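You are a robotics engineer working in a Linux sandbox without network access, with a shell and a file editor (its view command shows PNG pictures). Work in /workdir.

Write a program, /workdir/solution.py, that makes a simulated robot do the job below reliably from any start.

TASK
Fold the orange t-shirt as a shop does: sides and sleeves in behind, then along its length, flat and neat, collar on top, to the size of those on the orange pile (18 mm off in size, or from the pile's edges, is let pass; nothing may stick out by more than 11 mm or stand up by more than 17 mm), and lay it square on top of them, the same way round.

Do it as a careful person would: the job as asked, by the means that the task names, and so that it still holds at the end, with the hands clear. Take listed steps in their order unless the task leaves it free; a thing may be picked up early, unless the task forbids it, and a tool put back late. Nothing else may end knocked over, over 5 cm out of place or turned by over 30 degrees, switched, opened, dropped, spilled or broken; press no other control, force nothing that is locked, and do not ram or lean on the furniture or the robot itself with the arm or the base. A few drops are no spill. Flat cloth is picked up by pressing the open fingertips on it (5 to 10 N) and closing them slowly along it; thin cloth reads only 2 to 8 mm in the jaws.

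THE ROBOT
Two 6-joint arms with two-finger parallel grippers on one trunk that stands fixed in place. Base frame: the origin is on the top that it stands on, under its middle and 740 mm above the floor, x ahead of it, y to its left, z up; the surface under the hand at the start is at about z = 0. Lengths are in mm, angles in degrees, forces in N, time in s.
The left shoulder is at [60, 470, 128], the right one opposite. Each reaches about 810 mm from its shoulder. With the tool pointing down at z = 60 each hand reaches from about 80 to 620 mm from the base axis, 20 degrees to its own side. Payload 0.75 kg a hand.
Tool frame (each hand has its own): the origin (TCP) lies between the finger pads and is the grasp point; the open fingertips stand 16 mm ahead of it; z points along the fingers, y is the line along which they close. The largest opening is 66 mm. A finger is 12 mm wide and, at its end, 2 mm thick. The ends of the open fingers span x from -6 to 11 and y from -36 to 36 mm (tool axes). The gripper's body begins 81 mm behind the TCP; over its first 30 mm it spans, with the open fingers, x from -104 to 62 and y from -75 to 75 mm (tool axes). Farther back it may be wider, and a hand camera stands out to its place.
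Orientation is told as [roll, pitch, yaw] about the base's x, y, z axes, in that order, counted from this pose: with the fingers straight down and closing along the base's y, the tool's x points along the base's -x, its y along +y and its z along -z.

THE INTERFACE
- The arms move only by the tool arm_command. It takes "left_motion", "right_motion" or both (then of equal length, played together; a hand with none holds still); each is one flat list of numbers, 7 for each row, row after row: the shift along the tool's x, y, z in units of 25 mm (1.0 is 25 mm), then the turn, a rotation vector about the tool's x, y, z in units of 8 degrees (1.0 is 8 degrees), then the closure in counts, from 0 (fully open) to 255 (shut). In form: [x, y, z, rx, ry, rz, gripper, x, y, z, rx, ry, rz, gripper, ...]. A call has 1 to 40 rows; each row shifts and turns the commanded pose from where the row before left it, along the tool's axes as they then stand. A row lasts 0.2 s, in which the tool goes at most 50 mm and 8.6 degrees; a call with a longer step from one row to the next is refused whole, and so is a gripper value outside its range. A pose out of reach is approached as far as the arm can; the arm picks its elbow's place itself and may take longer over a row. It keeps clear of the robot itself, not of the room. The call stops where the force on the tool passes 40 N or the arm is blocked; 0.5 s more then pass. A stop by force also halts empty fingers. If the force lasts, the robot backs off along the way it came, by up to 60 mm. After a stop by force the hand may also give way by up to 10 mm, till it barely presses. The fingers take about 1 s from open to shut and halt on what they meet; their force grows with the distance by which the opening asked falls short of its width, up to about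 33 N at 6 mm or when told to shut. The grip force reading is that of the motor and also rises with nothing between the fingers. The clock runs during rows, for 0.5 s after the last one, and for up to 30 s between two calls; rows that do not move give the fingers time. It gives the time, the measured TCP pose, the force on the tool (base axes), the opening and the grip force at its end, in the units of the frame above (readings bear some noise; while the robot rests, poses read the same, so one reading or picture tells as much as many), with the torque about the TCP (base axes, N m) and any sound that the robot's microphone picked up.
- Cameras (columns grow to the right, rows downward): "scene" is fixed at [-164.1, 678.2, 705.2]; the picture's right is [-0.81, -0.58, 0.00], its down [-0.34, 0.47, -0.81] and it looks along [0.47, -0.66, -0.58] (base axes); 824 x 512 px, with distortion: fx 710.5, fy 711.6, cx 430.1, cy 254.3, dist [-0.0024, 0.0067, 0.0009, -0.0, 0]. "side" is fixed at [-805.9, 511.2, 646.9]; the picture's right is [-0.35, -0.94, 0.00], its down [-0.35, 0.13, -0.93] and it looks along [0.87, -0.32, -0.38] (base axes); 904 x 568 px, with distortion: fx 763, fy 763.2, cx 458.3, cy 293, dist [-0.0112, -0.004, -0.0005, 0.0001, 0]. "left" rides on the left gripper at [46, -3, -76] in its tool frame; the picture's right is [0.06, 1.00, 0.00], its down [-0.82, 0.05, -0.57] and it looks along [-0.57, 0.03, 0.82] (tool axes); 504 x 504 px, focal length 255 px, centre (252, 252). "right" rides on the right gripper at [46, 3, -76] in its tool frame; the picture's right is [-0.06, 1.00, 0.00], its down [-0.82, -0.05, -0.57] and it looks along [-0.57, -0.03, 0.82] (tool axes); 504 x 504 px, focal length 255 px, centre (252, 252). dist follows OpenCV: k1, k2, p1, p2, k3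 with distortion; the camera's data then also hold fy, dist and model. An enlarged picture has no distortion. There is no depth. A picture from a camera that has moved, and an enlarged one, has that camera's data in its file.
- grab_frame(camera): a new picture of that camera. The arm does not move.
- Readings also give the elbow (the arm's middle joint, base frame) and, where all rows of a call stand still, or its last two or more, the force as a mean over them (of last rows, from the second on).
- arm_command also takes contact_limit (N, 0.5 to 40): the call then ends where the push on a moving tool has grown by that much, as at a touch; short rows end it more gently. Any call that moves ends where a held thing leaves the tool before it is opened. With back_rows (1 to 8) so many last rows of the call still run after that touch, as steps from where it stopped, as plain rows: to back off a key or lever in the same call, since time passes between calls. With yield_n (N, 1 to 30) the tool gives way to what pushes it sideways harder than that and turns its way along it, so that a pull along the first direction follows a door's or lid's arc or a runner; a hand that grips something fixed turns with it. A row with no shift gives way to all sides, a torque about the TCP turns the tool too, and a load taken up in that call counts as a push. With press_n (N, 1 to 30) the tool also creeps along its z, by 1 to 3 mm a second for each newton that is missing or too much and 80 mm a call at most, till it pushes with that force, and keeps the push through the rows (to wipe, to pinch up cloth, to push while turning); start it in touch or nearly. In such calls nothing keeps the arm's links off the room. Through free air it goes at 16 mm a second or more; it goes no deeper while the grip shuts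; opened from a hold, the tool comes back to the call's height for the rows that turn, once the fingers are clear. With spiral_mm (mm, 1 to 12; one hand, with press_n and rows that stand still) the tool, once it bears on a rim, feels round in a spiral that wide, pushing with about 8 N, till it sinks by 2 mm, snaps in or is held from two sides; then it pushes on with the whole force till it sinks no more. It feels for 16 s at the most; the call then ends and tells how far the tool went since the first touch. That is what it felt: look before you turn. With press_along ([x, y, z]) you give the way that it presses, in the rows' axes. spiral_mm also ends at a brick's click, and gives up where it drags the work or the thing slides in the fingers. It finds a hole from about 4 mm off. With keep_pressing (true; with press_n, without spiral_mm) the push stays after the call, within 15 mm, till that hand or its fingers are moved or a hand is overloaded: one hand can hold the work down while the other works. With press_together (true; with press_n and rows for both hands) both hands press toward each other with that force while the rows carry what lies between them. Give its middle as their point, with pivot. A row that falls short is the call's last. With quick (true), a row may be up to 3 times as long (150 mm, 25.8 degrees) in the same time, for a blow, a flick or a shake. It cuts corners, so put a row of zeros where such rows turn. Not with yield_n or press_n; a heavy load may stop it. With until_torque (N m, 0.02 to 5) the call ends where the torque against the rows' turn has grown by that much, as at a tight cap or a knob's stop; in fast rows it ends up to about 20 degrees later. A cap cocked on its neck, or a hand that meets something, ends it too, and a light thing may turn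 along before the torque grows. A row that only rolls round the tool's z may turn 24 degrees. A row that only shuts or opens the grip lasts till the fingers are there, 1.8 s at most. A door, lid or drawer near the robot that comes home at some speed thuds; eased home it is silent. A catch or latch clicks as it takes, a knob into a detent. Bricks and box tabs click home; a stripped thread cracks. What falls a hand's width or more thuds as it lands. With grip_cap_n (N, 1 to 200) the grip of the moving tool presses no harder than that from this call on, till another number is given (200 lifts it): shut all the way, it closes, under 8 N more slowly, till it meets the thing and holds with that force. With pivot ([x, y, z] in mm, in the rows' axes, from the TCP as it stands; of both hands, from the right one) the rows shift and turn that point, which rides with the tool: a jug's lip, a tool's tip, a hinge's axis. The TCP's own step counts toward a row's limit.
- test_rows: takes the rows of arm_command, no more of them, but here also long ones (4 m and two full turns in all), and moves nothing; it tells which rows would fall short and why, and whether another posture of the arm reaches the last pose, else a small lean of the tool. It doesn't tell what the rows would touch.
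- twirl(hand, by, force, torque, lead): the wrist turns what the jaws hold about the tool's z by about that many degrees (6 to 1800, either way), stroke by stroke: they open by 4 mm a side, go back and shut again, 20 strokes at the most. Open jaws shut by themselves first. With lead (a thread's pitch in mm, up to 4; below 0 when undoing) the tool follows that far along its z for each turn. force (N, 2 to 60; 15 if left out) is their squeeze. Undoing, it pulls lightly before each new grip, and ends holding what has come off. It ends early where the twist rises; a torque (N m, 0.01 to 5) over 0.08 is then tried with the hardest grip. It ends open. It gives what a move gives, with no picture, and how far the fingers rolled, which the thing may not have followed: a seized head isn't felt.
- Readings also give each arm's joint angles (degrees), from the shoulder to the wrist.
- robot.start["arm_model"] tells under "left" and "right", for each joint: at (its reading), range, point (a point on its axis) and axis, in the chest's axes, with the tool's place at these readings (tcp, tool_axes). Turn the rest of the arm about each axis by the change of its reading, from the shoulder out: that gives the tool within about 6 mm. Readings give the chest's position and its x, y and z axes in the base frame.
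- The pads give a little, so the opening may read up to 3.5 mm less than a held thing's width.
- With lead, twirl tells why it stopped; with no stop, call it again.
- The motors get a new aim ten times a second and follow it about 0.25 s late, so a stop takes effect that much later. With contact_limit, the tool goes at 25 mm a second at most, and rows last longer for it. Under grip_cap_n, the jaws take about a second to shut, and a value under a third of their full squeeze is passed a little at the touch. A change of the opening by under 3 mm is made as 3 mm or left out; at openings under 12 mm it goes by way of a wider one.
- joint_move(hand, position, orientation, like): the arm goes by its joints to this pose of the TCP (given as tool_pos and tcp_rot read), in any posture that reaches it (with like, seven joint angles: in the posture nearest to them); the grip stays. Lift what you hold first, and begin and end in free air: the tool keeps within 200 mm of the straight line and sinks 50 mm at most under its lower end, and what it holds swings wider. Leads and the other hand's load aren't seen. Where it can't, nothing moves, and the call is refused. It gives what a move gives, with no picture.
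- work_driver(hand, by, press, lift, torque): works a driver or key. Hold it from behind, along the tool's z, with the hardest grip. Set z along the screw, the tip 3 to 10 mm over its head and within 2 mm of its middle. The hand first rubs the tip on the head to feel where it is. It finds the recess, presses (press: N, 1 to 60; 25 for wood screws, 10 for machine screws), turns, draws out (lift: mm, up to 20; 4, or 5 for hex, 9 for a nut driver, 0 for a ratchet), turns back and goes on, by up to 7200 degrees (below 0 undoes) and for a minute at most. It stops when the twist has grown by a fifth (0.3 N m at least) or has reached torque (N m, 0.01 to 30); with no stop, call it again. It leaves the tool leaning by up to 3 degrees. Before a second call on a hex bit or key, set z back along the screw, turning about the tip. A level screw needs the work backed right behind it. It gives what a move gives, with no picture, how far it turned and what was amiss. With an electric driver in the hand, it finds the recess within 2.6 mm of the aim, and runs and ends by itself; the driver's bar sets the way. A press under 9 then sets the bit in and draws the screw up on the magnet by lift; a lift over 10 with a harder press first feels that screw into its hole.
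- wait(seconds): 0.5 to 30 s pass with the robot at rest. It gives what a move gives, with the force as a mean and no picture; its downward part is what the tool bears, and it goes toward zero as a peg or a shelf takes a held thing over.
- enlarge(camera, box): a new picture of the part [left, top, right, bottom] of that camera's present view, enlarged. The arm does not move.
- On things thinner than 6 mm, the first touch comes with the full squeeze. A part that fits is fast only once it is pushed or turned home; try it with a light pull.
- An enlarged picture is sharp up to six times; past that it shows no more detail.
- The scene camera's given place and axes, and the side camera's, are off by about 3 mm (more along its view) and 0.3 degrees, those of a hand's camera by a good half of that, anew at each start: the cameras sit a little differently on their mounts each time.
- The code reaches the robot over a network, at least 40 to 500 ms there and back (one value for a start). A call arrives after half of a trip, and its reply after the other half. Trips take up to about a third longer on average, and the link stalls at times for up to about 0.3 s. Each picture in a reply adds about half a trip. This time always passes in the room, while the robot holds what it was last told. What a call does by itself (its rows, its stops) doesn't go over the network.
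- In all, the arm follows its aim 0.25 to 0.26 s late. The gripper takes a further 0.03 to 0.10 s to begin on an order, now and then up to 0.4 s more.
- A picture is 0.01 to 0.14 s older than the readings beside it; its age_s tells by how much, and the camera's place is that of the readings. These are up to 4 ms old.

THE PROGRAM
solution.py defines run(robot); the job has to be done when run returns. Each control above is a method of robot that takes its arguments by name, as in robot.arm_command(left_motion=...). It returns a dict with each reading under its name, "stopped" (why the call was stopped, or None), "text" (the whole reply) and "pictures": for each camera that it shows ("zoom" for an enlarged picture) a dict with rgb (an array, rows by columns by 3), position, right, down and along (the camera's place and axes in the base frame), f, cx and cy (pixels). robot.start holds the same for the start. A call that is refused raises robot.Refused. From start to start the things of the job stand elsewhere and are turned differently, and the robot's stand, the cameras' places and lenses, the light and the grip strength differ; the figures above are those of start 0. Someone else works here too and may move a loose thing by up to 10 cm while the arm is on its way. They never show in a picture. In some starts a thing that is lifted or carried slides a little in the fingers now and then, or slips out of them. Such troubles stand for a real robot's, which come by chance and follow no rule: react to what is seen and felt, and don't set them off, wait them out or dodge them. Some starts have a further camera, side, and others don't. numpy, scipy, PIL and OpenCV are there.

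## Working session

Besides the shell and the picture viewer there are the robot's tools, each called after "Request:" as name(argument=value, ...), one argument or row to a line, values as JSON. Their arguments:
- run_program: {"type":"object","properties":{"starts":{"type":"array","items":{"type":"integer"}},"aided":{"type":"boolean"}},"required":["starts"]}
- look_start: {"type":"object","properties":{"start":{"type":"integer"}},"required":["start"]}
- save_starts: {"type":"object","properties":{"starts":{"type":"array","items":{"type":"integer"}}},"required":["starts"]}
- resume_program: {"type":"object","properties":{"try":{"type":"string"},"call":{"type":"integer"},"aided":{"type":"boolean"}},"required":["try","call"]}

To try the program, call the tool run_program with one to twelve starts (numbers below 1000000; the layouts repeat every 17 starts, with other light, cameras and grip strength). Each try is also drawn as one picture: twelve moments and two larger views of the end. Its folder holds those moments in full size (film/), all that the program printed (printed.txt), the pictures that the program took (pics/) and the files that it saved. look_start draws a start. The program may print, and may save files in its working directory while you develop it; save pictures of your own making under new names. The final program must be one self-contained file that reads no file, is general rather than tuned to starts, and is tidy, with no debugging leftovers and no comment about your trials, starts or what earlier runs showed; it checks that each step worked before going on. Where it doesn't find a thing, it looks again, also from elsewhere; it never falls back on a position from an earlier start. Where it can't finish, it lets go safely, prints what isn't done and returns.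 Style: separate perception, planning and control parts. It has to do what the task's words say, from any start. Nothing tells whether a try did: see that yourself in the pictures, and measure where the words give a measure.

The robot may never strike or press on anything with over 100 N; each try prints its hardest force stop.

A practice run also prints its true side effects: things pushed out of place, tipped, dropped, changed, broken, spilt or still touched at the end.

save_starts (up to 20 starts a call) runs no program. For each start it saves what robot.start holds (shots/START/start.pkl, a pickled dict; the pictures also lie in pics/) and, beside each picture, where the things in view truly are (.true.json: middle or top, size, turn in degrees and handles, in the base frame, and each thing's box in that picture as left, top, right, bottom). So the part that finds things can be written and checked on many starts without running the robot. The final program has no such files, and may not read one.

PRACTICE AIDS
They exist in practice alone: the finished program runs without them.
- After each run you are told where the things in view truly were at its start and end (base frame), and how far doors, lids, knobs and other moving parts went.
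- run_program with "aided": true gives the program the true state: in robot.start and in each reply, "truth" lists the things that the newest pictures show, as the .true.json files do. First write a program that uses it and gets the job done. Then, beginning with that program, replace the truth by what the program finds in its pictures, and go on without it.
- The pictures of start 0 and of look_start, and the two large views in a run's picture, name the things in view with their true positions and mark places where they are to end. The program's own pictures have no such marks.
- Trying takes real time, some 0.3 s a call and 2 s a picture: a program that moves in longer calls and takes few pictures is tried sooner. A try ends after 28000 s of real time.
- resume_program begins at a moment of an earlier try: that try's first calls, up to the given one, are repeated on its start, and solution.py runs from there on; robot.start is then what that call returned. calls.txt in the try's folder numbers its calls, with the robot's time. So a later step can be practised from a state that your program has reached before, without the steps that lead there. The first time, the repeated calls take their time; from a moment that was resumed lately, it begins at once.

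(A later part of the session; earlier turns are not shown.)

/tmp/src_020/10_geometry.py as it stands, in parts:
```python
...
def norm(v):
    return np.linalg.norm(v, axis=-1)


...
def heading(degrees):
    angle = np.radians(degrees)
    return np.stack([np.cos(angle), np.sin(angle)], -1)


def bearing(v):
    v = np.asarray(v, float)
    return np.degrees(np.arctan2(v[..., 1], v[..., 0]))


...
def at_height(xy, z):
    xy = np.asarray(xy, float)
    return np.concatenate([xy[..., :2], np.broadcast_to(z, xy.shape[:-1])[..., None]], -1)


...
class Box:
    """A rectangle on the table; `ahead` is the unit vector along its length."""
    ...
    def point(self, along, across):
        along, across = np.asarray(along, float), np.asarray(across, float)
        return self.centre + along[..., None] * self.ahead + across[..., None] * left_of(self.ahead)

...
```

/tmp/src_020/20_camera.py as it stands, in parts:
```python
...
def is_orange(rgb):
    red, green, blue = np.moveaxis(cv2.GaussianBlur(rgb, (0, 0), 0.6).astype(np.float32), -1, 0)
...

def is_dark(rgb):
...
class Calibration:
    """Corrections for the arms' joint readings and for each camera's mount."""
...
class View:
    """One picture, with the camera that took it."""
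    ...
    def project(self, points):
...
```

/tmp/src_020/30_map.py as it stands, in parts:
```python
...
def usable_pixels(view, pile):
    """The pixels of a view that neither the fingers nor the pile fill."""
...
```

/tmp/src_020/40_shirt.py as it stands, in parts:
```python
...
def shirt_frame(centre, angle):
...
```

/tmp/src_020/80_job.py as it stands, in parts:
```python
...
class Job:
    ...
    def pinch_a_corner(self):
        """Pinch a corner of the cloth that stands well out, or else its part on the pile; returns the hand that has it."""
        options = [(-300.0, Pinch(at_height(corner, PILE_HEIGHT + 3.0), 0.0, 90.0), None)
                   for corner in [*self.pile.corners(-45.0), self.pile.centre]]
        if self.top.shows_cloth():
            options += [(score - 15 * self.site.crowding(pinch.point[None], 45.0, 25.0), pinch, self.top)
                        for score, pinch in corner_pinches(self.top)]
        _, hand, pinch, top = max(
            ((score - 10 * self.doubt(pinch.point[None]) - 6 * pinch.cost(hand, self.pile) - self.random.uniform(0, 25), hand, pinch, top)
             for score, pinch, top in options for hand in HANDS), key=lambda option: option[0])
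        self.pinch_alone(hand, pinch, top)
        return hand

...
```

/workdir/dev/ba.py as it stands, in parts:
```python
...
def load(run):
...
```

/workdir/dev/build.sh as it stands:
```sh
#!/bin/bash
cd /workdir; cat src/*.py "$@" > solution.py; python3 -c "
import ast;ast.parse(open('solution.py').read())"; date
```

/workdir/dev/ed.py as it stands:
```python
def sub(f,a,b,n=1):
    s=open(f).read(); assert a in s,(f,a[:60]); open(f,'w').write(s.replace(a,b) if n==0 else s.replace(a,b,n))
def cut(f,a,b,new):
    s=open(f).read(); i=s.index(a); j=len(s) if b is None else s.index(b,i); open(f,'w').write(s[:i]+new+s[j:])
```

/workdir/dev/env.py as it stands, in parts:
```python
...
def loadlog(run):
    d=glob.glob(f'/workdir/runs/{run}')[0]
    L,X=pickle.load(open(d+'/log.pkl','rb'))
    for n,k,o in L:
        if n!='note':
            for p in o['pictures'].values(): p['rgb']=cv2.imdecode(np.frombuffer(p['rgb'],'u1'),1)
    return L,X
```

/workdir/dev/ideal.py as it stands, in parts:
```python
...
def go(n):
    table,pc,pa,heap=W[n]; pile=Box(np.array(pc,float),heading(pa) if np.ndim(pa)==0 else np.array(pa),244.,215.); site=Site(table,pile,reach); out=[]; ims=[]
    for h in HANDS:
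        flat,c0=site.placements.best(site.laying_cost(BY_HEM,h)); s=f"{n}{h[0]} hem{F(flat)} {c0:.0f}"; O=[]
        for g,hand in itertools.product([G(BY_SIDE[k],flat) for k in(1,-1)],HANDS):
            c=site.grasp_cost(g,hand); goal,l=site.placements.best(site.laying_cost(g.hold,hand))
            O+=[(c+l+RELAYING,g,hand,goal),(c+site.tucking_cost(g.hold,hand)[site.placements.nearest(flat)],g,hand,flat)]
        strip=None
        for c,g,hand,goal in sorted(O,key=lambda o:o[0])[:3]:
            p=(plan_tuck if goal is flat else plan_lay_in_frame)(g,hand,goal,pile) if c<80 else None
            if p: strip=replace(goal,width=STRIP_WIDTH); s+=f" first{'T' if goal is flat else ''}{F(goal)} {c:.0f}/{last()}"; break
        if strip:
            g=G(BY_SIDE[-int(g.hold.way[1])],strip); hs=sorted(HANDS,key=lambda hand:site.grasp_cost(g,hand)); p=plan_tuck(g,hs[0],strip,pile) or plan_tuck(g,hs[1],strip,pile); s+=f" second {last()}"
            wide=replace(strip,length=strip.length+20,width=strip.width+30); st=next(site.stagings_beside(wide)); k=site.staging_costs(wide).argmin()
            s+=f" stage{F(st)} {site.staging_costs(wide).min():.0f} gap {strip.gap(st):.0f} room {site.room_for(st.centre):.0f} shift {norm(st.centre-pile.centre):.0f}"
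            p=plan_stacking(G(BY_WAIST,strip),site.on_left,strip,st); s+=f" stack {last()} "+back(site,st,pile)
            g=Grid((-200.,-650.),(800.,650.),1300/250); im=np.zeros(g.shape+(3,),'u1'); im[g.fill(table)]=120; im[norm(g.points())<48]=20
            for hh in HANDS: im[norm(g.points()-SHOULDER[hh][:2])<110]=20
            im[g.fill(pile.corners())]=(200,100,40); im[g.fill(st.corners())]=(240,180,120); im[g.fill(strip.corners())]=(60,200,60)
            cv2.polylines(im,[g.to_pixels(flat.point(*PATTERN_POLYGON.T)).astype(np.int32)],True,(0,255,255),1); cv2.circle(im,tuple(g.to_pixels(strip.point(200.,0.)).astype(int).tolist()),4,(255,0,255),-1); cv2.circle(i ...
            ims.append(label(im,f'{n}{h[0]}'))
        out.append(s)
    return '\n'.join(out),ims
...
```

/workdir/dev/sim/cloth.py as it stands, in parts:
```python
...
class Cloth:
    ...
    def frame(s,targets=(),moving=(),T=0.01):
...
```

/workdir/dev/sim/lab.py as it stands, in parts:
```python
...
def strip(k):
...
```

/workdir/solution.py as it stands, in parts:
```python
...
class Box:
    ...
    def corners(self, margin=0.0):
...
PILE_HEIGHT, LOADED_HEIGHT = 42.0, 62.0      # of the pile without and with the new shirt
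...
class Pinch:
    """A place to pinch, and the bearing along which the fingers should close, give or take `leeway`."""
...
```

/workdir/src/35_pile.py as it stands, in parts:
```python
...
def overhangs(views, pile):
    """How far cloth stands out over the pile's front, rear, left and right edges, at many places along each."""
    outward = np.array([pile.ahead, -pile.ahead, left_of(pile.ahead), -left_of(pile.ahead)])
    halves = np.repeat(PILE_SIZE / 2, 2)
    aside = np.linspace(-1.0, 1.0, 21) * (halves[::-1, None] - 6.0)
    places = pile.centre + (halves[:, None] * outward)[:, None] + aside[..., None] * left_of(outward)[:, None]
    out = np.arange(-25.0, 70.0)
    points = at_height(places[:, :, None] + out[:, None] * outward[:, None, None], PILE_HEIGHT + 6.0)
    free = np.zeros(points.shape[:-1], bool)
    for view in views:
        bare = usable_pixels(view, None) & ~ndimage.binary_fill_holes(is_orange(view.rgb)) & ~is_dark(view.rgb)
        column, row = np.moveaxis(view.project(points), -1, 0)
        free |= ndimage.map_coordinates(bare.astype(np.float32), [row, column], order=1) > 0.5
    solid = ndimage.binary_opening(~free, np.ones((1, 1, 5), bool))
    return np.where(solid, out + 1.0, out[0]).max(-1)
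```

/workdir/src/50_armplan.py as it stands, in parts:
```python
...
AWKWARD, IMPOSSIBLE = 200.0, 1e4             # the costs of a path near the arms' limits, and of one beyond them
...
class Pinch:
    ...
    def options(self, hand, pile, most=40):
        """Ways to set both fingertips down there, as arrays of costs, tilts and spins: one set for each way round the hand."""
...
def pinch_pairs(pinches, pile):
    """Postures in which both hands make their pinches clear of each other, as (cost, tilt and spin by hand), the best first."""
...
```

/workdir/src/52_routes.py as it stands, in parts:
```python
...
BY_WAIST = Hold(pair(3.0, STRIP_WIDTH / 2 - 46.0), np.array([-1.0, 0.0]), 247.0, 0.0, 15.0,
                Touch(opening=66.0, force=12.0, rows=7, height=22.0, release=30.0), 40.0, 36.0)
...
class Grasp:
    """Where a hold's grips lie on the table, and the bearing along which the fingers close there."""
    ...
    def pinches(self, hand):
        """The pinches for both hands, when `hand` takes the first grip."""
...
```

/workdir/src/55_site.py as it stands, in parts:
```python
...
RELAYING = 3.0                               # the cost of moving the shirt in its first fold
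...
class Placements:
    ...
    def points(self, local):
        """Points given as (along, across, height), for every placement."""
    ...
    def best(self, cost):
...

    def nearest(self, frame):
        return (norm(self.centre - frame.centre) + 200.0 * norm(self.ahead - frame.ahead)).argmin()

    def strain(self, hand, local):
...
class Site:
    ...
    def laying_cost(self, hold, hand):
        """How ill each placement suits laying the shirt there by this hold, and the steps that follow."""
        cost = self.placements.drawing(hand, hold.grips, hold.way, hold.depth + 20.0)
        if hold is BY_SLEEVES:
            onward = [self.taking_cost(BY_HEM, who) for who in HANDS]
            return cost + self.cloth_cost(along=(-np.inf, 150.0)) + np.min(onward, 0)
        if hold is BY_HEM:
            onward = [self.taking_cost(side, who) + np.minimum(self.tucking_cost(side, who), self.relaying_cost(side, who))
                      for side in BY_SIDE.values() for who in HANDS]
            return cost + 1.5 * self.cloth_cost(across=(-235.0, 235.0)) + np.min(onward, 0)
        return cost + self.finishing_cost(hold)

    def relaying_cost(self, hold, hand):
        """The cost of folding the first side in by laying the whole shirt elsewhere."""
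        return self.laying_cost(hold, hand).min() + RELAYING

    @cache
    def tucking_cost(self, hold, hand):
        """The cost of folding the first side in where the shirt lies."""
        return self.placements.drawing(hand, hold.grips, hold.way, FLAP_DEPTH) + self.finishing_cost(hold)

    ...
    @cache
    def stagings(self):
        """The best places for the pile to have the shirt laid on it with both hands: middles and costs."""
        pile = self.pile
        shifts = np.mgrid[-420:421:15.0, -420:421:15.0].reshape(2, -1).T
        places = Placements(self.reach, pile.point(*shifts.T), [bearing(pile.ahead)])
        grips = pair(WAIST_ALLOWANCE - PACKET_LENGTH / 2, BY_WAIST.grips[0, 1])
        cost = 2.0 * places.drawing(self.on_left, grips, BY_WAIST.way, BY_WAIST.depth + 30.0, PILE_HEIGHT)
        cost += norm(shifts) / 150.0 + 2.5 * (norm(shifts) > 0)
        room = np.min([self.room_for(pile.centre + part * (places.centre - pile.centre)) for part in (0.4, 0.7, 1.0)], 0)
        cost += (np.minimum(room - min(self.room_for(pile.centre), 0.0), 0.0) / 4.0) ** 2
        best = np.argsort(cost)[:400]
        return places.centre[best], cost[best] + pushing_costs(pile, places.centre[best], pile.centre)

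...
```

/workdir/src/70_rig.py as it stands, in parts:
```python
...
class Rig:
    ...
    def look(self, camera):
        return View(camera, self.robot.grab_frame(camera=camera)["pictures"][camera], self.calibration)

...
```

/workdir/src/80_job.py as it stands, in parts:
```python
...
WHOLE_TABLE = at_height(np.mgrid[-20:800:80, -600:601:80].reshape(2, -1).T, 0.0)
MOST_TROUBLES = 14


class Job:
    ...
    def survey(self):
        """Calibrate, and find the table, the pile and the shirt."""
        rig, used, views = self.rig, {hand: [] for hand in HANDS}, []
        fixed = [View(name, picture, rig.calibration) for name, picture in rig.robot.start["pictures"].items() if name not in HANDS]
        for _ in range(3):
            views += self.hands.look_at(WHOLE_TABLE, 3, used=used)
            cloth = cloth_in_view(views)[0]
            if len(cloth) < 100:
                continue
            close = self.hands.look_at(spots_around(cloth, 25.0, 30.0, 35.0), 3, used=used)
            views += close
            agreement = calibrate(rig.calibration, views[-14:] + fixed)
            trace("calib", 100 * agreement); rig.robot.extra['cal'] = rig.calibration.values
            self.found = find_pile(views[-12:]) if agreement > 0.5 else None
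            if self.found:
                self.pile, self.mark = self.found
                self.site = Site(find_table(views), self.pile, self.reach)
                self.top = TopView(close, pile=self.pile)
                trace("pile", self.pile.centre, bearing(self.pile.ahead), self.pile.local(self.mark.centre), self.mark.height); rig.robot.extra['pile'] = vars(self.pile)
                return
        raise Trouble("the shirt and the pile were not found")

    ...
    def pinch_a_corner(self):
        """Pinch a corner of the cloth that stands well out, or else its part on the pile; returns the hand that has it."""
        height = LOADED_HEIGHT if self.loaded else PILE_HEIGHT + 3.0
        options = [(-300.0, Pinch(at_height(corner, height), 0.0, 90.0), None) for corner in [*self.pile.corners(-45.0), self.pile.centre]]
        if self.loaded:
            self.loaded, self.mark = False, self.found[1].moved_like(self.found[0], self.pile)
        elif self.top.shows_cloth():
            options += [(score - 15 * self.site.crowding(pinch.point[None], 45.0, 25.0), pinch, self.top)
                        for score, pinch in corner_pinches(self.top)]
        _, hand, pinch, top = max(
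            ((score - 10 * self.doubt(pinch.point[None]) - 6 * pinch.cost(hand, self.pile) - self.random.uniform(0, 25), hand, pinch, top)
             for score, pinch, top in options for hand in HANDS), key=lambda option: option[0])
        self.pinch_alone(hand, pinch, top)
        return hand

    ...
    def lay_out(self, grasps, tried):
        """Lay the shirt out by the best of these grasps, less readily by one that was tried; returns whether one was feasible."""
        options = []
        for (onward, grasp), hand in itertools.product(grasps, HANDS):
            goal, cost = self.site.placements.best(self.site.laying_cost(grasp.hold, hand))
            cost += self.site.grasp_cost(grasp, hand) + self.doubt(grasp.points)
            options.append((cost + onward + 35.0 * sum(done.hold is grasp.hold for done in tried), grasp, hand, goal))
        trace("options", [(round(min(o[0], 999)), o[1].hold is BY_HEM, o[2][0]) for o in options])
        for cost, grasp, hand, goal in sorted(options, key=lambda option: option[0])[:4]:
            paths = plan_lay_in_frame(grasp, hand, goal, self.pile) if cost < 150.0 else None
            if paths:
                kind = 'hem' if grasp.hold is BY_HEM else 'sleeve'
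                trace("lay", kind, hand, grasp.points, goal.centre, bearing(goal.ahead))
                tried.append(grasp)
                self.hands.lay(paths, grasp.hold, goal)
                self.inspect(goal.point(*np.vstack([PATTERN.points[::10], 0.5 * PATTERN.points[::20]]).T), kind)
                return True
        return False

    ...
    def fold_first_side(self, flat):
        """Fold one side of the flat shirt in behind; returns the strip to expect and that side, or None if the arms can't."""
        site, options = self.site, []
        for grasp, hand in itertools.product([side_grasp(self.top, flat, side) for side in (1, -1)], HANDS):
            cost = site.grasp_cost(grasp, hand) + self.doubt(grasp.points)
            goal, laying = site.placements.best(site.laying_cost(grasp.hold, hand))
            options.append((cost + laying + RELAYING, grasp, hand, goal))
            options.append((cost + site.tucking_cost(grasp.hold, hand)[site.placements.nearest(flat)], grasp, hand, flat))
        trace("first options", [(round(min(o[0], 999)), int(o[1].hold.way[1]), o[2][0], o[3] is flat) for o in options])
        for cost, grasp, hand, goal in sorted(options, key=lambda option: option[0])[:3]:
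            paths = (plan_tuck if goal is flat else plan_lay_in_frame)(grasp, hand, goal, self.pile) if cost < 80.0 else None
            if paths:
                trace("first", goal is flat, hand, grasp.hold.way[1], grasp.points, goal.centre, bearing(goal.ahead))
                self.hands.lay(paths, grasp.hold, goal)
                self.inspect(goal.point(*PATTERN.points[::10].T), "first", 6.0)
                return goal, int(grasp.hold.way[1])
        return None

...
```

```bash
cd /workdir && grep -v "lay plan" /tmp/job5.txt | cut -c1-200 | head -30; grep "lay plan" /tmp/job5.txt | awk '{print $5}' | tr '\n' ' '; export OMP_NUM_THREADS=1; timeout 300 python3 dev/ideal.py | cut -c1-210
```

```text
26 calib 100
26 pile [274,262] -168 [-6,-7] 39
26 flat [-3,-2] 0 0
26 seen collar hem 333 up flat
26 first options [(999, 1, 'l', False), (999, 1, 'l', True), (999, 1, 'r', False), (999, 1, 'r', True), (21, -1, 'l', False), (90, -1, 'l', True), (999, -1, 'r', False), (999, -1, 'r', True)]
26 first False left -1 [[137,35,0],[538,-127,0]] [386,-96] 105
36 pinched left [1,-3,-2] 3 [-24,10] 12 right [2,2,-2] 3 [7,-3] 13
44 placed left [415,126,14] [0,0,0] [-7,-7] -3 right [533,-298,14] [0,0,0] [0,0] -3
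55 inspect first 4
55 half 92 -2 -232 217
55 regular 476 201 7 [4,-13]
55 tuck plan 1
55 second left [[236,65,0],[349,-345,0]] [380,-106] 106
64 pinched left [1,-3,-2] 3 [1,-4] 11 right [3,1,-2] 3 [1,-4] 9
68 placed left [235,68,14] [0,0,0] [0,0] -3 right [350,-349,14] [0,0,0] [0,0] -3
81 inspect strip 4
81 strip [200,196] [-5,-1]
81 regular 480 198 4 [-1,-5]
87 pileat [274,262] -168 40 4
87 failed the hands can't carry the shirt to the pile
92 home 0 0
99 inspect again 4
99 seen
109 pinched right [3,1,-2] 5 [0,0] 9
119 tail 1
129 pinched left [1,-2,-2] 5 [2,-15] 13
129 span 463
143 tail 1
148 tail 1
30 -9223372036854775808 -9223372036854775808 -9223372036854775808 -9223372036854775808 -9223372036854775808 -9223372036854775808 -9223372036854775808 -9223372036854775808 -9223372036854775808 -9223372036854775808 -9223372036854775808 -9223372036854775808 -9223372036854775808 -9223372036854775808 -9223372036854775808 -9223372036854775808 -9223372036854775808 -9223372036854775808 -9223372036854775808 -9223372036854775808 -9223372036854775808 -9223372036854775808 -9223372036854775808 -9223372036854775808 -9223372036854775808 -9223372036854775808 -9223372036854775808 -9223372036854775808 -9223372036854775808 -9223372036854775808 0l hem(306,0,-22) 19 first(386,96,-60) 15/27 second 3 stage(172,-159,-23) 4 gap 53 room 28 shift 81 stack 27 back 0 r
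0r hem(322,112,-158) 12 first(386,96,-60) 11/20 second 3 stage(172,-159,-23) 4 gap 53 room 28 shift 81 stack 27 back 0 r
1l hem(290,-64,-15) 24 first(322,-160,-128) 19/40 second 5 stage(514,190,149) 6 gap 39 room 87 shift 47 stack 50 back 0 r
1r hem(290,16,158) 21 first(226,-32,105) 16/24 second 3 stage(501,110,149) 4 gap 40 room 40 shift 128 stack 47 back 0 r
2l hem(322,128,0) 23 first(498,-64,82) 21/17 second 3 stage(198,-83,26) 5 gap 33 room -13 shift 138 stack 48 back 0 l
2r hem(322,160,-165) 15 first(418,64,-60) 13/19 second 3 stage(224,-137,26) 4 gap 39 room 46 shift 109 stack 27 back 0 r
3l hem(290,32,0) 25 first(210,16,112) 22/104 second 4 stage(484,131,153) 5 gap 36 room 13 shift 228 stack 67 back 0 rl
3r hem(306,80,158) 22 first(210,16,112) 16/27 second 4 stage(484,131,153) 5 gap 36 room 13 shift 228 stack 67 back 0 rl
4l hem(306,-32,-8) 24 first(226,-48,120) 21/36 second 8 stage(433,97,122) 6 gap 40 room 80 shift 255 stack 44 back 17 r
4r hem(306,32,172) 18 first(226,-48,120) 17/34 second 8 stage(433,97,122) 6 gap 40 room 80 shift 255 stack 44 back 17 r
5l hem(338,-112,23) 18 first(290,-144,142) 16/45 second 17 stage(297,228,-168) 4 gap 36 room 56 shift 47 stack 22 back 0 l
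5r hem(290,-128,158) 21 first(386,-96,105) 20/30 second 0 stage(273,269,-168) 6 gap 26 room 9 shift 0 stack 999 back 0 
6l hem(322,16,15) 19 first(242,-32,120) 17/37 second 6 stage(489,139,156) 5 gap 40 room 61 shift 256 stack 37 back 0 rl
6r hem(338,80,158) 15 first(242,-32,120) 14/32 second 6 stage(489,139,156) 5 gap 40 room 61 shift 256 stack 37 back 0 rl
7l hem(354,-112,23) 16 first(274,-128,128) 15/35 second 10 stage(452,110,153) 5 gap 36 room 12 shift 329 stack 19 back 0 rl
7r hem(322,-80,150) 14 firstT(322,-80,150) 13/13 second 19 stage(398,170,153) 6 gap 41 room 66 shift 255 stack 19 back 0 ll
8l hem(306,-80,-8) 16 first(434,-64,-128) 14/25 second 6 stage(267,216,-167) 4 gap 42 room 56 shift 67 stack 19 back 0 l
8r hem(338,-80,150) 22 first(290,-144,142) 18/48 second 17 stage(293,238,-167) 5 gap 41 room 47 shift 75 stack 23 back 0 l
9l hem(354,-96,23) 18 first(290,96,53) 16/40 second 7 stage(389,-245,23) 7 gap 38 room 136 shift 202 stack 41 back 0 r
9r hem(306,64,-142) 14 first(418,48,-38) 13/26 second 10 stage(282,-225,23) 5 gap 40 room 49 shift 215 stack 27 back 0 r
10l hem(354,-112,23) 16 first(290,-112,135) 15/41 second 10 stage(390,208,171) 5 gap 38 room 91 shift 235 stack 21 back 0 l
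10r hem(338,-64,158) 13 firstT(338,-64,158) 13/19 second 17 stage(375,211,171) 5 gap 34 room 106 shift 228 stack 17 back 0 l
11l hem(258,-80,-15) 29 first(434,-80,-135) 19/28 second 9 stage(314,216,162) 4 gap 36 room 73 shift 21 stack 26 back 0 l
11r hem(242,0,180) 56 first(434,-80,-135) 26/47 second 9 stage(314,216,162) 4 gap 36 room 73 shift 21 stack 26 back 0 l
12l hem(322,0,7) 20 first(226,-48,112) 18/28 second 5 stage(475,122,143) 6 gap 40 room 82 shift 342 stack 43 back 0 rl
12r hem(322,48,165) 16 first(226,-48,112) 15/26 second 5 stage(475,122,143) 6 gap 40 room 82 shift 342 stack 43 back 0 rl
13l hem(354,112,-22) 24 first(434,-16,-83) 23/51 second 1 stage(179,-212,-4) 3 gap 37 room 26 shift 0 stack 48 back 0 
13r hem(322,176,-165) 14 first(386,144,-60) 12/20 second 5 stage(179,-212,-4) 3 gap 96 room 26 shift 0 stack 26 back 0 
14l hem(306,32,-8) 26 first(210,16,112) 23/36 second 4 stage(451,83,114) 7 gap 37 room -0 shift 345 stack 60 back 0 rl
14r hem(290,96,172) 20 first(210,16,112) 19/31 second 4 stage(451,83,114) 7 gap 37 room -0 shift 345 stack 60 back 0 rl
15l hem(354,-64,23) 19 first(306,128,38) 17/60 second 15 stage(296,-220,21) 5 gap 49 room 60 shift 190 stack 39 back 0 r
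15r hem(306,64,-142) 14 first(418,80,-45) 12/21 second 8 stage(290,-206,21) 5 gap 37 room 64 shift 204 stack 25 back 0 r
16l hem(322,16,15) 18 first(242,-48,120) 16/35 second 6 stage(466,132,142) 5 gap 38 room 99 shift 229 stack 40 back 0 rl
16r hem(338,64,158) 14 first(242,-48,120) 14/30 second 6 stage(466,132,142) 5 gap 38 room 99 shift 229 stack 40 back 0 rl
```

```bash
cd /workdir && cat > /tmp/w.py <<'E'
exec(open('/workdir/dev/env.py').read())
import re,subprocess
W=pickle.load(open('/workdir/dev/worlds.pkl','rb'))
C={0:[(386,96,-60)],1:[(322,-160,-128),(226,-32,105)],2:[(498,-64,82),(418,64,-60)],3:[(210,16,112)],4:[(226,-48,120)],5:[(290,-144,142),(386,-96,105)],6:[(242,-32,120)],7:[(274,-128,128),(322,-80,150)],8:[(434,-64,-128)],9:[(290,96,53),(418,48,-38)],10:[(290,-112,135),(338,-64,158)],11:[(434,-80,-135)],13:[(434,-16,-83),(386,144,-60)],15:[(306,128,38),(418,80,-45)]}
rng=np.random.default_rng(0)
for n,cs in C.items():
    table,pc,pa,heap=W[n]; pile=Box(np.array(pc,float),heading(pa) if np.ndim(pa)==0 else np.array(pa),244.,215.); on='left' if pile.ahead[0]>0 else 'right'
    for c in cs:
        out=[];t=time.time()
        for k in range(12):
            s=shirt_frame(np.array(c[:2])+(k>0)*rng.normal(0,12,2),c[2]+(k>0)*rng.normal(0,4))
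            g=Grasp(BY_WAIST,at_height(s.point(*BY_WAIST.grips.T),0.),bearing(s.ahead),True)
            out.append(int(min([999]+[x for x,_ in pinch_pairs(g.pinches(on),pile)])))
        print(n,c,out,round((time.time()-t)/12,2))
E
OMP_NUM_THREADS=1 python3 /tmp/w.py
```

```text
0 (386, 96, -60) [1, 1, 1, 1, 2, 1, 1, 1, 1, 1, 1, 1] 0.09
1 (322, -160, -128) [3, 3, 2, 3, 2, 4, 3, 3, 999, 3, 2, 999] 0.02
1 (226, -32, 105) [3, 4, 4, 4, 4, 3, 4, 4, 3, 4, 3, 4] 0.1
2 (498, -64, 82) [4, 4, 4, 4, 5, 3, 3, 3, 4, 5, 3, 4] 0.03
2 (418, 64, -60) [1, 1, 1, 1, 1, 1, 1, 1, 1, 1, 1, 2] 0.1
3 (210, 16, 112) [5, 5, 5, 5, 4, 4, 5, 5, 4, 5, 5, 4] 0.07
4 (226, -48, 120) [3, 2, 4, 3, 4, 4, 4, 3, 3, 4, 4, 4] 0.11
5 (290, -144, 142) [2, 2, 1, 2, 2, 3, 3, 2, 3, 2, 4, 3] 0.03
5 (386, -96, 105) [999, 999, 999, 999, 999, 999, 999, 999, 999, 999, 999, 999] 0.01
6 (242, -32, 120) [3, 3, 3, 3, 3, 4, 3, 4, 3, 2, 3, 3] 0.11
7 (274, -128, 128) [2, 4, 3, 3, 3, 2, 3, 2, 3, 3, 3, 2] 0.03
7 (322, -80, 150) [1, 1, 1, 2, 1, 1, 1, 1, 1, 1, 1, 1] 0.09
8 (434, -64, -128) [1, 1, 1, 2, 1, 1, 1, 1, 1, 1, 1, 1] 0.09
9 (290, 96, 53) [2, 3, 3, 2, 3, 1, 2, 2, 2, 2, 3, 1] 0.05
9 (418, 48, -38) [1, 1, 1, 1, 1, 1, 1, 1, 1, 1, 1, 1] 0.09
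10 (290, -112, 135) [1, 2, 1, 1, 2, 3, 2, 1, 1, 1, 1, 1] 0.06
10 (338, -64, 158) [2, 1, 2, 2, 1, 1, 1, 2, 2, 2, 1, 2] 0.11
11 (434, -80, -135) [1, 1, 1, 1, 1, 1, 1, 1, 1, 1, 1, 1] 0.08
13 (434, -16, -83) [5, 4, 6, 5, 4, 5, 4, 5, 6, 5, 4, 4] 0.04
13 (386, 144, -60) [2, 1, 1, 2, 2, 2, 2, 2, 2, 2, 1, 1] 0.05
15 (306, 128, 38) [2, 2, 3, 1, 2, 1, 1, 2, 1, 2, 3, 3] 0.04
15 (418, 80, -45) [1, 1, 1, 1, 1, 1, 1, 1, 1, 1, 1, 1] 0.08
```

```bash
cd /workdir && python3 - <<'E'
exec(open('dev/ed.py').read())
f='src/55_site.py'
sub(f,'''    def nearest(self, frame):
        return (norm(self.centre - frame.centre) + 200.0 * norm(self.ahead - frame.ahead)).argmin()
''','''    def distance(self, frame):
        return norm(self.centre - frame.centre) + 200.0 * norm(self.ahead - frame.ahead)
''')
sub(f,'''    @cache
    def stagings(self):''','''    def suits_waist(self, strip):
        """Whether both hands can pinch the waist of a strip that comes to lie about here."""
        for shift in 20.0 * heading([0.0, 90.0, 180.0, 270.0]):
            grasp = Grasp(BY_WAIST, at_height(strip.point(*BY_WAIST.grips.T) + shift, 0.0), bearing(strip.ahead), True)
            if not any(cost < 30.0 for cost, _ in pinch_pairs(grasp.pinches(self.on_left), self.pile)):
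                return False
        return True

    def for_first_fold(self, hold, hand):
        """The best place to lay the shirt by a side, of those where its waist can be pinched later, and its cost."""
        cost = self.laying_cost(hold, hand)
        for _ in range(15):
            goal, least = self.placements.best(cost)
            if self.suits_waist(goal):
                break
            cost = cost + 30.0 * (self.placements.distance(goal) < 45.0)
        return goal, least

    @cache
    def stagings(self):''')
f='src/80_job.py'
sub(f,'''            goal, laying = site.placements.best(site.laying_cost(grasp.hold, hand))
            options.append((cost + laying + RELAYING, grasp, hand, goal))
            options.append((cost + site.tucking_cost(grasp.hold, hand)[site.placements.nearest(flat)], grasp, hand, flat))
''','''            if cost < MOST_FOLDING_COST:
                goal, laying = site.for_first_fold(grasp.hold, hand)
                tucking = site.tucking_cost(grasp.hold, hand)[site.placements.distance(flat).argmin()] + 30.0 * (not site.suits_waist(flat))
                options += [(cost + laying + RELAYING, grasp, hand, goal), (cost + tucking, grasp, hand, flat)]
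''')
sub(f,'if cost < 80.0 else None','if cost < MOST_FOLDING_COST else None')
sub(f,'if cost < 150.0 else None','if cost < MOST_SPREADING_COST else None')
sub(f,'MOST_TROUBLES = 14\n','MOST_TROUBLES = 14\nMOST_SPREADING_COST, MOST_FOLDING_COST = 150.0, 80.0\n')
f='src/35_pile.py'
sub(f,'''    free = np.zeros(points.shape[:-1], bool)
    for view in views:
        bare = usable_pixels(view, None) & ~ndimage.binary_fill_holes(is_orange(view.rgb)) & ~is_dark(view.rgb)
        column, row = np.moveaxis(view.project(points), -1, 0)
        free |= ndimage.map_coordinates(bare.astype(np.float32), [row, column], order=1) > 0.5
    solid = ndimage.binary_opening(~free, np.ones((1, 1, 5), bool))
''','''    covered, free = np.zeros((2,) + points.shape[:-1], int)
    for view in views:
        usable, cloth = usable_pixels(view, None), ndimage.binary_fill_holes(is_orange(view.rgb))
        column, row = np.moveaxis(view.project(points), -1, 0)
        for votes, pixels in ((covered, cloth), (free, ~cloth & ~is_dark(view.rgb))):
            votes += ndimage.map_coordinates((usable & pixels).astype(np.float32), [row, column], order=1) > 0.5
    solid = ndimage.binary_opening((free == 0) & (covered >= len(views) / 2), np.ones((1, 1, 5), bool))
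''')
s=open('dev/ideal.py').read().replace("goal,l=site.placements.best(site.laying_cost(g.hold,hand))","goal,l=site.for_first_fold(g.hold,hand) if c<80 else (flat,999)").replace("[site.placements.nearest(flat)]","[site.placements.distance(flat).argmin()]+30*(not site.suits_waist(flat))"); open('dev/ideal.py','w').write(s)
E
export OMP_NUM_THREADS=1; timeout 400 python3 dev/ideal.py 1 5 7 8 9 10 13 15| cut -c1-210
cat > /tmp/ov.py <<'E'
exec(open('/workdir/dev/env.py').read()); V=dict(over_tol=16.)
for run in sys.argv[1:]:
  for d in sorted(glob.glob('/workdir/runs/'+run)):
    L,X=loadlog(d.split('/')[-1]); c=Calibration(L[0][2]); c.values=X.get('cal',c.values); views=[]
    for name,k,o in L[1:]:
        if name=='grab_frame': views.append(View(k['camera'],list(o['pictures'].values())[0],c))
        if name=='note' and o.startswith('pileat'): a=eval(o[7:].replace('] ','],').replace(' ',',').replace(',,',',')); pile=Box(np.array(a[0]),heading(a[1]),244.,215.)
        if name=='note' and o.startswith('packet'):
            vs=views[-int(o.split()[1]):]; print(d[-12:],o); print(overhangs(vs,pile).astype(int))
E
python3 /tmp/ov.py 019_start9 019_start15 019_start11 019_start4 019_start2 2>&1 | awk 'NR%10<6 && NR%10>0'
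```

```text
1l hem(290,-64,-15) 24 first(322,-160,-128) 19/40 second 5 stage(514,190,149) 6 gap 39 room 87 shift 47 stack 50 back 0 r
1r hem(290,16,158) 21 first(226,-32,105) 16/24 second 3 stage(501,110,149) 4 gap 40 room 40 shift 128 stack 47 back 0 r
5l hem(338,-112,23) 18 first(290,-144,142) 16/45 second 17 stage(297,228,-168) 4 gap 36 room 56 shift 47 stack 22 back 0 l
5r hem(290,-128,158) 21 first(386,-96,105) 50/30 second 0 stage(273,269,-168) 6 gap 26 room 9 shift 0 stack 999 back 0 
7l hem(354,-112,23) 16 first(274,-128,128) 15/35 second 10 stage(452,110,153) 5 gap 36 room 12 shift 329 stack 19 back 0 rl
7r hem(322,-80,150) 14 firstT(322,-80,150) 13/13 second 19 stage(398,170,153) 6 gap 41 room 66 shift 255 stack 19 back 0 ll
8l hem(306,-80,-8) 16 first(434,-64,-128) 14/25 second 6 stage(267,216,-167) 4 gap 42 room 56 shift 67 stack 19 back 0 l
8r hem(338,-80,150) 22 first(290,-144,142) 18/48 second 17 stage(293,238,-167) 5 gap 41 room 47 shift 75 stack 23 back 0 l
9l hem(354,-96,23) 18 first(290,96,53) 16/40 second 7 stage(389,-245,23) 7 gap 38 room 136 shift 202 stack 41 back 0 r
9r hem(306,64,-142) 14 first(418,48,-38) 13/26 second 10 stage(282,-225,23) 5 gap 40 room 49 shift 215 stack 27 back 0 r
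10l hem(354,-112,23) 16 first(290,-112,135) 15/41 second 10 stage(390,208,171) 5 gap 38 room 91 shift 235 stack 21 back 0 l
10r hem(338,-64,158) 13 firstT(338,-64,158) 13/19 second 17 stage(375,211,171) 5 gap 34 room 106 shift 228 stack 17 back 0 l
13l hem(354,112,-22) 24 first(434,-16,-83) 23/51 second 1 stage(179,-212,-4) 3 gap 37 room 26 shift 0 stack 48 back 0 
13r hem(322,176,-165) 14 first(386,144,-60) 12/20 second 5 stage(179,-212,-4) 3 gap 96 room 26 shift 0 stack 26 back 0 
15l hem(354,-64,23) 19 first(306,128,38) 17/60 second 15 stage(296,-220,21) 5 gap 49 room 60 shift 190 stack 39 back 0 r
15r hem(306,64,-142) 14 first(418,80,-45) 12/21 second 8 stage(290,-206,21) 5 gap 37 room 64 shift 204 stack 25 back 0 r
s/019_start9 packet 6 [-11.0, -10.2] -1.1 66.3
[[-16 -15 -12  -9 -11 -12 -13 -15 -14 -16 -15 -13 -13 -10  -7  -8 -11 -12 -10 -12 -12]
 [-25 -10  -7  -6  -5  -3  -2  -2  -2  -2  -1  -1  -1  -1  -2  -3  -4  -4  -5  -6 -13]
 [-25  11  10  11  10  10  10   9   6   5   4   2   1  -1  -4  -6  -9  -7  -8 -11 -25]
 [-25  -3   0   2   5   7  10  12  13  14  16  18  19  19  22  21  20  16   6  -5 -25]]
/019_start15 packet 6 [-8.7, 4.6] 14.7 67.3
[[-25 -15 -13 -16 -14 -11  -7  -3 -10 -13 -17 -19 -25 -20 -17 -17 -14 -11 -15 -19 -19]
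 [-25 -20  -6   1   2   3   3   4   4   4   4   3   2   2   2   1   0  -2  -3  -3 -13]
 [-25 -25   4  14  16  15  13   9   7   6   2   0  -1  -4  -7  -9 -11 -14 -13 -18 -25]
 [ -5  -5  -4  -4  -4  -3  -1   0   2   2   3   3   6   7   8   9   9   9   3 -13 -25]]
/019_start11 packet 6 [-1.4, -4.1] 0.6 72.6
[[-16 -13 -13 -11  -7  -3  -3  -8 -11 -13 -15 -17 -16 -17 -17 -16  -7 -10 -14 -17 -20]
 [-25 -14  -7  -4  -4  -1  -1   0   0   1   2   1   1   1   1   1   2   1   0   0 -25]
 [-25 -25   2   7  10   9   8   9   6   5   5   2   2   1  -1  -2  -4  -3  -6 -12 -25]
 [-12  -9  -8  -6  -6  -4  -2  -2   0   2   2   3   4   5   8   9   9   9   8  -3 -25]]
s/019_start4 packet 6 [1.9, -3.9] 18.1 66.4
[[-25 -25 -20 -15 -13 -10 -15 -18 -25 -25 -25 -25 -25 -25 -25 -10  -4  -9 -15 -25 -25]
 [-25  -6  -2   1   5   7   9   9   9   8   9   9   6   5   3   0  -2  -6  -7  -9 -11]
 [-25 -25  -3   6  10   9   8   7   7   6   4   2   1  -1  -4  -6  -8 -11 -13 -11 -16]
 [-25   0   2   2   2   4   6   6   9  13  17  18  22  16   9  10   8   3  -8 -25 -25]]
s/019_start2 packet 6 [-17.7, 6.3] -1.2 61.2
[[-25 -13 -11 -14 -16 -13  -8  -7 -13 -16 -18 -25 -20 -20 -25 -25 -25 -17 -16 -25 -25]
 [ -4  -2  -1   0   1   1   3   3   4   3   3   3   3   2   1   0  -2  -5  -8 -11 -25]
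 [-25 -25   6  19  23  31  31  30  30  28  27  25  23  19  15  16  10   6   2   7  -1]
 [-25 -12 -10 -10  -8  -7  -5  -6  -4  -5  -2  -1   0   0  -1  -2  -1  -2  -6 -11 -25]]
```

```bash
cd /workdir && python3 - <<'E'
exec(open('dev/ed.py').read())
f='src/55_site.py'
sub(f,'''        for shift in 20.0 * heading([0.0, 90.0, 180.0, 270.0]):
            grasp = Grasp(BY_WAIST, at_height(strip.point(*BY_WAIST.grips.T) + shift, 0.0), bearing(strip.ahead), True)
''','''        for shift, turned in itertools.product(20.0 * heading([0.0, 90.0, 180.0, 270.0]), (-4.0, 4.0)):
            grasp = Grasp(BY_WAIST, at_height(strip.point(*BY_WAIST.grips.T) + shift, 0.0), bearing(strip.ahead) + turned, True)
''')
sub(f,'''    def for_first_fold(self''','''    @cache
    def for_first_fold(self''')
sub(f,'''        for _ in range(15):
            goal, least = self.placements.best(cost)
            if self.suits_waist(goal):
                break
            cost = cost + 30.0 * (self.placements.distance(goal) < 45.0)
        return goal, least
''','''        for _ in range(25):
            goal, least = self.placements.best(cost)
            if self.suits_waist(goal):
                return goal, least + RELAYING
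            cost = cost + IMPOSSIBLE * (self.placements.distance(goal) < 35.0)
        return goal, IMPOSSIBLE
''')
cut(f,'''    def relaying_cost(''','''    @cache
    def tucking_cost''','')
sub(f,'self.relaying_cost(side, who))','self.for_first_fold(side, who)[1])')
f='src/80_job.py'
sub(f,'(cost + laying + RELAYING, grasp','(cost + laying, grasp')
sub(f,'30.0 * (not site.suits_waist(flat))','IMPOSSIBLE * (not site.suits_waist(flat))')
s=open('dev/ideal.py').read().replace("c+l+RELAYING","c+l").replace("30*(not","1e4*(not"); open('dev/ideal.py','w').write(s)
E
export OMP_NUM_THREADS=1; time timeout 500 python3 dev/ideal.py | cut -c1-210 | sed -e 's/gap.*shift/shift/'
```

```text
0l hem(306,0,-22) 19 first(386,96,-60) 15/27 second 3 stage(172,-159,-23) 4 shift 81 stack 27 back 0 r
0r hem(322,112,-158) 12 first(386,96,-60) 11/20 second 3 stage(172,-159,-23) 4 shift 81 stack 27 back 0 r
1l hem(290,-64,-15) 24 first(322,-160,-128) 19/40 second 5 stage(514,190,149) 6 shift 47 stack 50 back 0 r
1r hem(290,16,158) 21 first(226,-32,105) 16/24 second 3 stage(501,110,149) 4 shift 128 stack 47 back 0 r
2l hem(322,128,0) 23 first(498,-64,82) 21/17 second 3 stage(198,-83,26) 5 shift 138 stack 48 back 0 l
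2r hem(322,160,-165) 15 first(418,64,-60) 13/19 second 3 stage(224,-137,26) 4 shift 109 stack 27 back 0 r
3l hem(290,32,0) 25 first(210,16,112) 22/104 second 4 stage(484,131,153) 5 shift 228 stack 67 back 0 rl
3r hem(306,80,158) 22 first(210,16,112) 16/27 second 4 stage(484,131,153) 5 shift 228 stack 67 back 0 rl
4l hem(306,-32,-8) 24 first(226,-48,120) 21/36 second 8 stage(433,97,122) 6 shift 255 stack 44 back 17 r
4r hem(306,32,172) 18 first(226,-48,120) 17/34 second 8 stage(433,97,122) 6 shift 255 stack 44 back 17 r
5l hem(338,-112,23) 18 first(290,-144,142) 16/45 second 17 stage(297,228,-168) 4 shift 47 stack 22 back 0 l
5r hem(290,-16,-158) 27 firstT(290,-16,-158) 20/23 second 48 stage(273,269,-168) 6 shift 0 stack 31 back 0 
6l hem(322,16,15) 19 first(242,-32,120) 17/37 second 6 stage(489,139,156) 5 shift 256 stack 37 back 0 rl
6r hem(338,80,158) 15 first(242,-32,120) 14/32 second 6 stage(489,139,156) 5 shift 256 stack 37 back 0 rl
7l hem(354,-112,23) 16 first(274,-128,128) 15/35 second 10 stage(452,110,153) 5 shift 329 stack 19 back 0 rl
7r hem(322,-80,150) 14 firstT(322,-80,150) 13/13 second 19 stage(398,170,153) 6 shift 255 stack 19 back 0 ll
8l hem(306,-80,-8) 16 first(434,-64,-128) 14/25 second 6 stage(267,216,-167) 4 shift 67 stack 19 back 0 l
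8r hem(338,-80,150) 22 first(290,-144,142) 18/48 second 17 stage(293,238,-167) 5 shift 75 stack 23 back 0 l
9l hem(354,-96,23) 18 first(290,96,53) 16/40 second 7 stage(389,-245,23) 7 shift 202 stack 41 back 0 r
9r hem(306,64,-142) 14 first(418,48,-38) 13/26 second 10 stage(282,-225,23) 5 shift 215 stack 27 back 0 r
10l hem(354,-112,23) 16 first(290,-112,135) 15/41 second 10 stage(390,208,171) 5 shift 235 stack 21 back 0 l
10r hem(338,-64,158) 13 firstT(338,-64,158) 13/19 second 17 stage(375,211,171) 5 shift 228 stack 17 back 0 l
11l hem(258,-80,-15) 29 first(434,-80,-135) 19/28 second 9 stage(314,216,162) 4 shift 21 stack 26 back 0 l
11r hem(242,0,180) 56 first(434,-80,-135) 26/47 second 9 stage(314,216,162) 4 shift 21 stack 26 back 0 l
12l hem(322,0,7) 20 first(226,-48,112) 18/28 second 5 stage(475,122,143) 6 shift 342 stack 43 back 0 rl
12r hem(322,48,165) 16 first(226,-48,112) 15/26 second 5 stage(475,122,143) 6 shift 342 stack 43 back 0 rl
13l hem(354,112,-22) 24 first(434,-16,-83) 23/51 second 1 stage(179,-212,-4) 3 shift 0 stack 48 back 0 
13r hem(322,176,-165) 14 first(386,144,-60) 12/20 second 5 stage(179,-212,-4) 3 shift 0 stack 26 back 0 
14l hem(306,32,-8) 26 first(210,16,112) 23/36 second 4 stage(451,83,114) 7 shift 345 stack 60 back 0 rl
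14r hem(290,96,172) 20 first(210,16,112) 19/31 second 4 stage(451,83,114) 7 shift 345 stack 60 back 0 rl
15l hem(354,-64,23) 19 first(306,128,38) 17/60 second 15 stage(296,-220,21) 5 shift 190 stack 39 back 0 r
15r hem(306,64,-142) 14 first(418,80,-45) 12/21 second 8 stage(290,-206,21) 5 shift 204 stack 25 back 0 r
16l hem(322,16,15) 18 first(242,-48,120) 16/35 second 6 stage(466,132,142) 5 shift 229 stack 40 back 0 rl
16r hem(338,64,158) 14 first(242,-48,120) 14/30 second 6 stage(466,132,142) 5 shift 229 stack 40 back 0 rl
real	2m9.798s
user	3m48.569s
sys	0m17.987s
```

```bash
cd /workdir && export OMP_NUM_THREADS=1; VAR="dict(real=200,over_tol=-50.,redo=100.,time=330.)" timeout 260 python3 dev/sim/job.py up 0 13 2>&1 | cut -c1-300; pkill -f dev/sim/job.py; for n in 0 13; do grep -A30 failed /tmp/job$n.txt | cut -c1-140 | head -24; echo; done; echo "VARIANTS={}" > /tmp/var.py; dev/build.sh dev/rec.py /tmp/var.py dev/e6.py
```

```text
13 | ERROR Traceback (most recent call last):
  File "/workdir/dev/sim/job.py", line 26, in go
    try: j=G['Job'](r); out.append('END left '+str(j.run()))
                                                   ~~~~~^^
  File "sol", line 2467, in run
  File "sol", line 2455, in attempt
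  File "sol", line 2441, in check_packet
  File "/workdir/dev/sim/job.py", line 19, in trace
    if time.time()-t0>var.get('real',150): raise RuntimeError('slow')
                                           ^^^^^^^^^^^^^^^^^^^^^^^^^^
RuntimeError: slow
 | END 121 pile 0 0 [-34,-8,-2,28] real 216
153 failed the shirt sticks out over the pile
158 push plan [-28,-73] 1 right [-28,-73]
165 pushed [0,0,5] [0,0,0] [-9,-20] -3
174 pileat [144,-220] -23 53 4
174 push plan [-28,-8] 0 right [-28,-8]
180 pushed [0,0,5] [0,0,0] [-20,9] -3
188 pileat [127,-213] -23 55 4
188 home 12 0
210 inspect again 10
210 seen
221 pinched right [1,3,3] 0 [-2,19] -3
221 trouble the right hand holds no cloth
239 pileat [124,-193] -17 52 4
250 inspect trouble 10
250 seen
261 pinched right [2,3,2] 8 [0,0] 2
272 tail 1
272 trouble the cloth is out of reach


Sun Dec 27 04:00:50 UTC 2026
```

```bash
cd /workdir && python3 - <<'E'
exec(open('dev/ed.py').read())
f='src/80_job.py'
sub(f,'''        height = LOADED_HEIGHT if self.loaded else PILE_HEIGHT + 3.0
        options = [(-300.0, Pinch(at_height(corner, height), 0.0, 90.0), None) for corner in [*self.pile.corners(-45.0), self.pile.centre]]
''','''        options = [(-300.0, Pinch(at_height(corner, PILE_HEIGHT + 3.0), 0.0, 90.0), None)
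                   for corner in [*self.pile.corners(-45.0), self.pile.centre]]
''')
E
dev/build.sh dev/rec.py /tmp/var.py dev/e6.py; python3 -m pyflakes solution.py 2>/dev/null | head
```

```text
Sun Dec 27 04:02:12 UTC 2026
```

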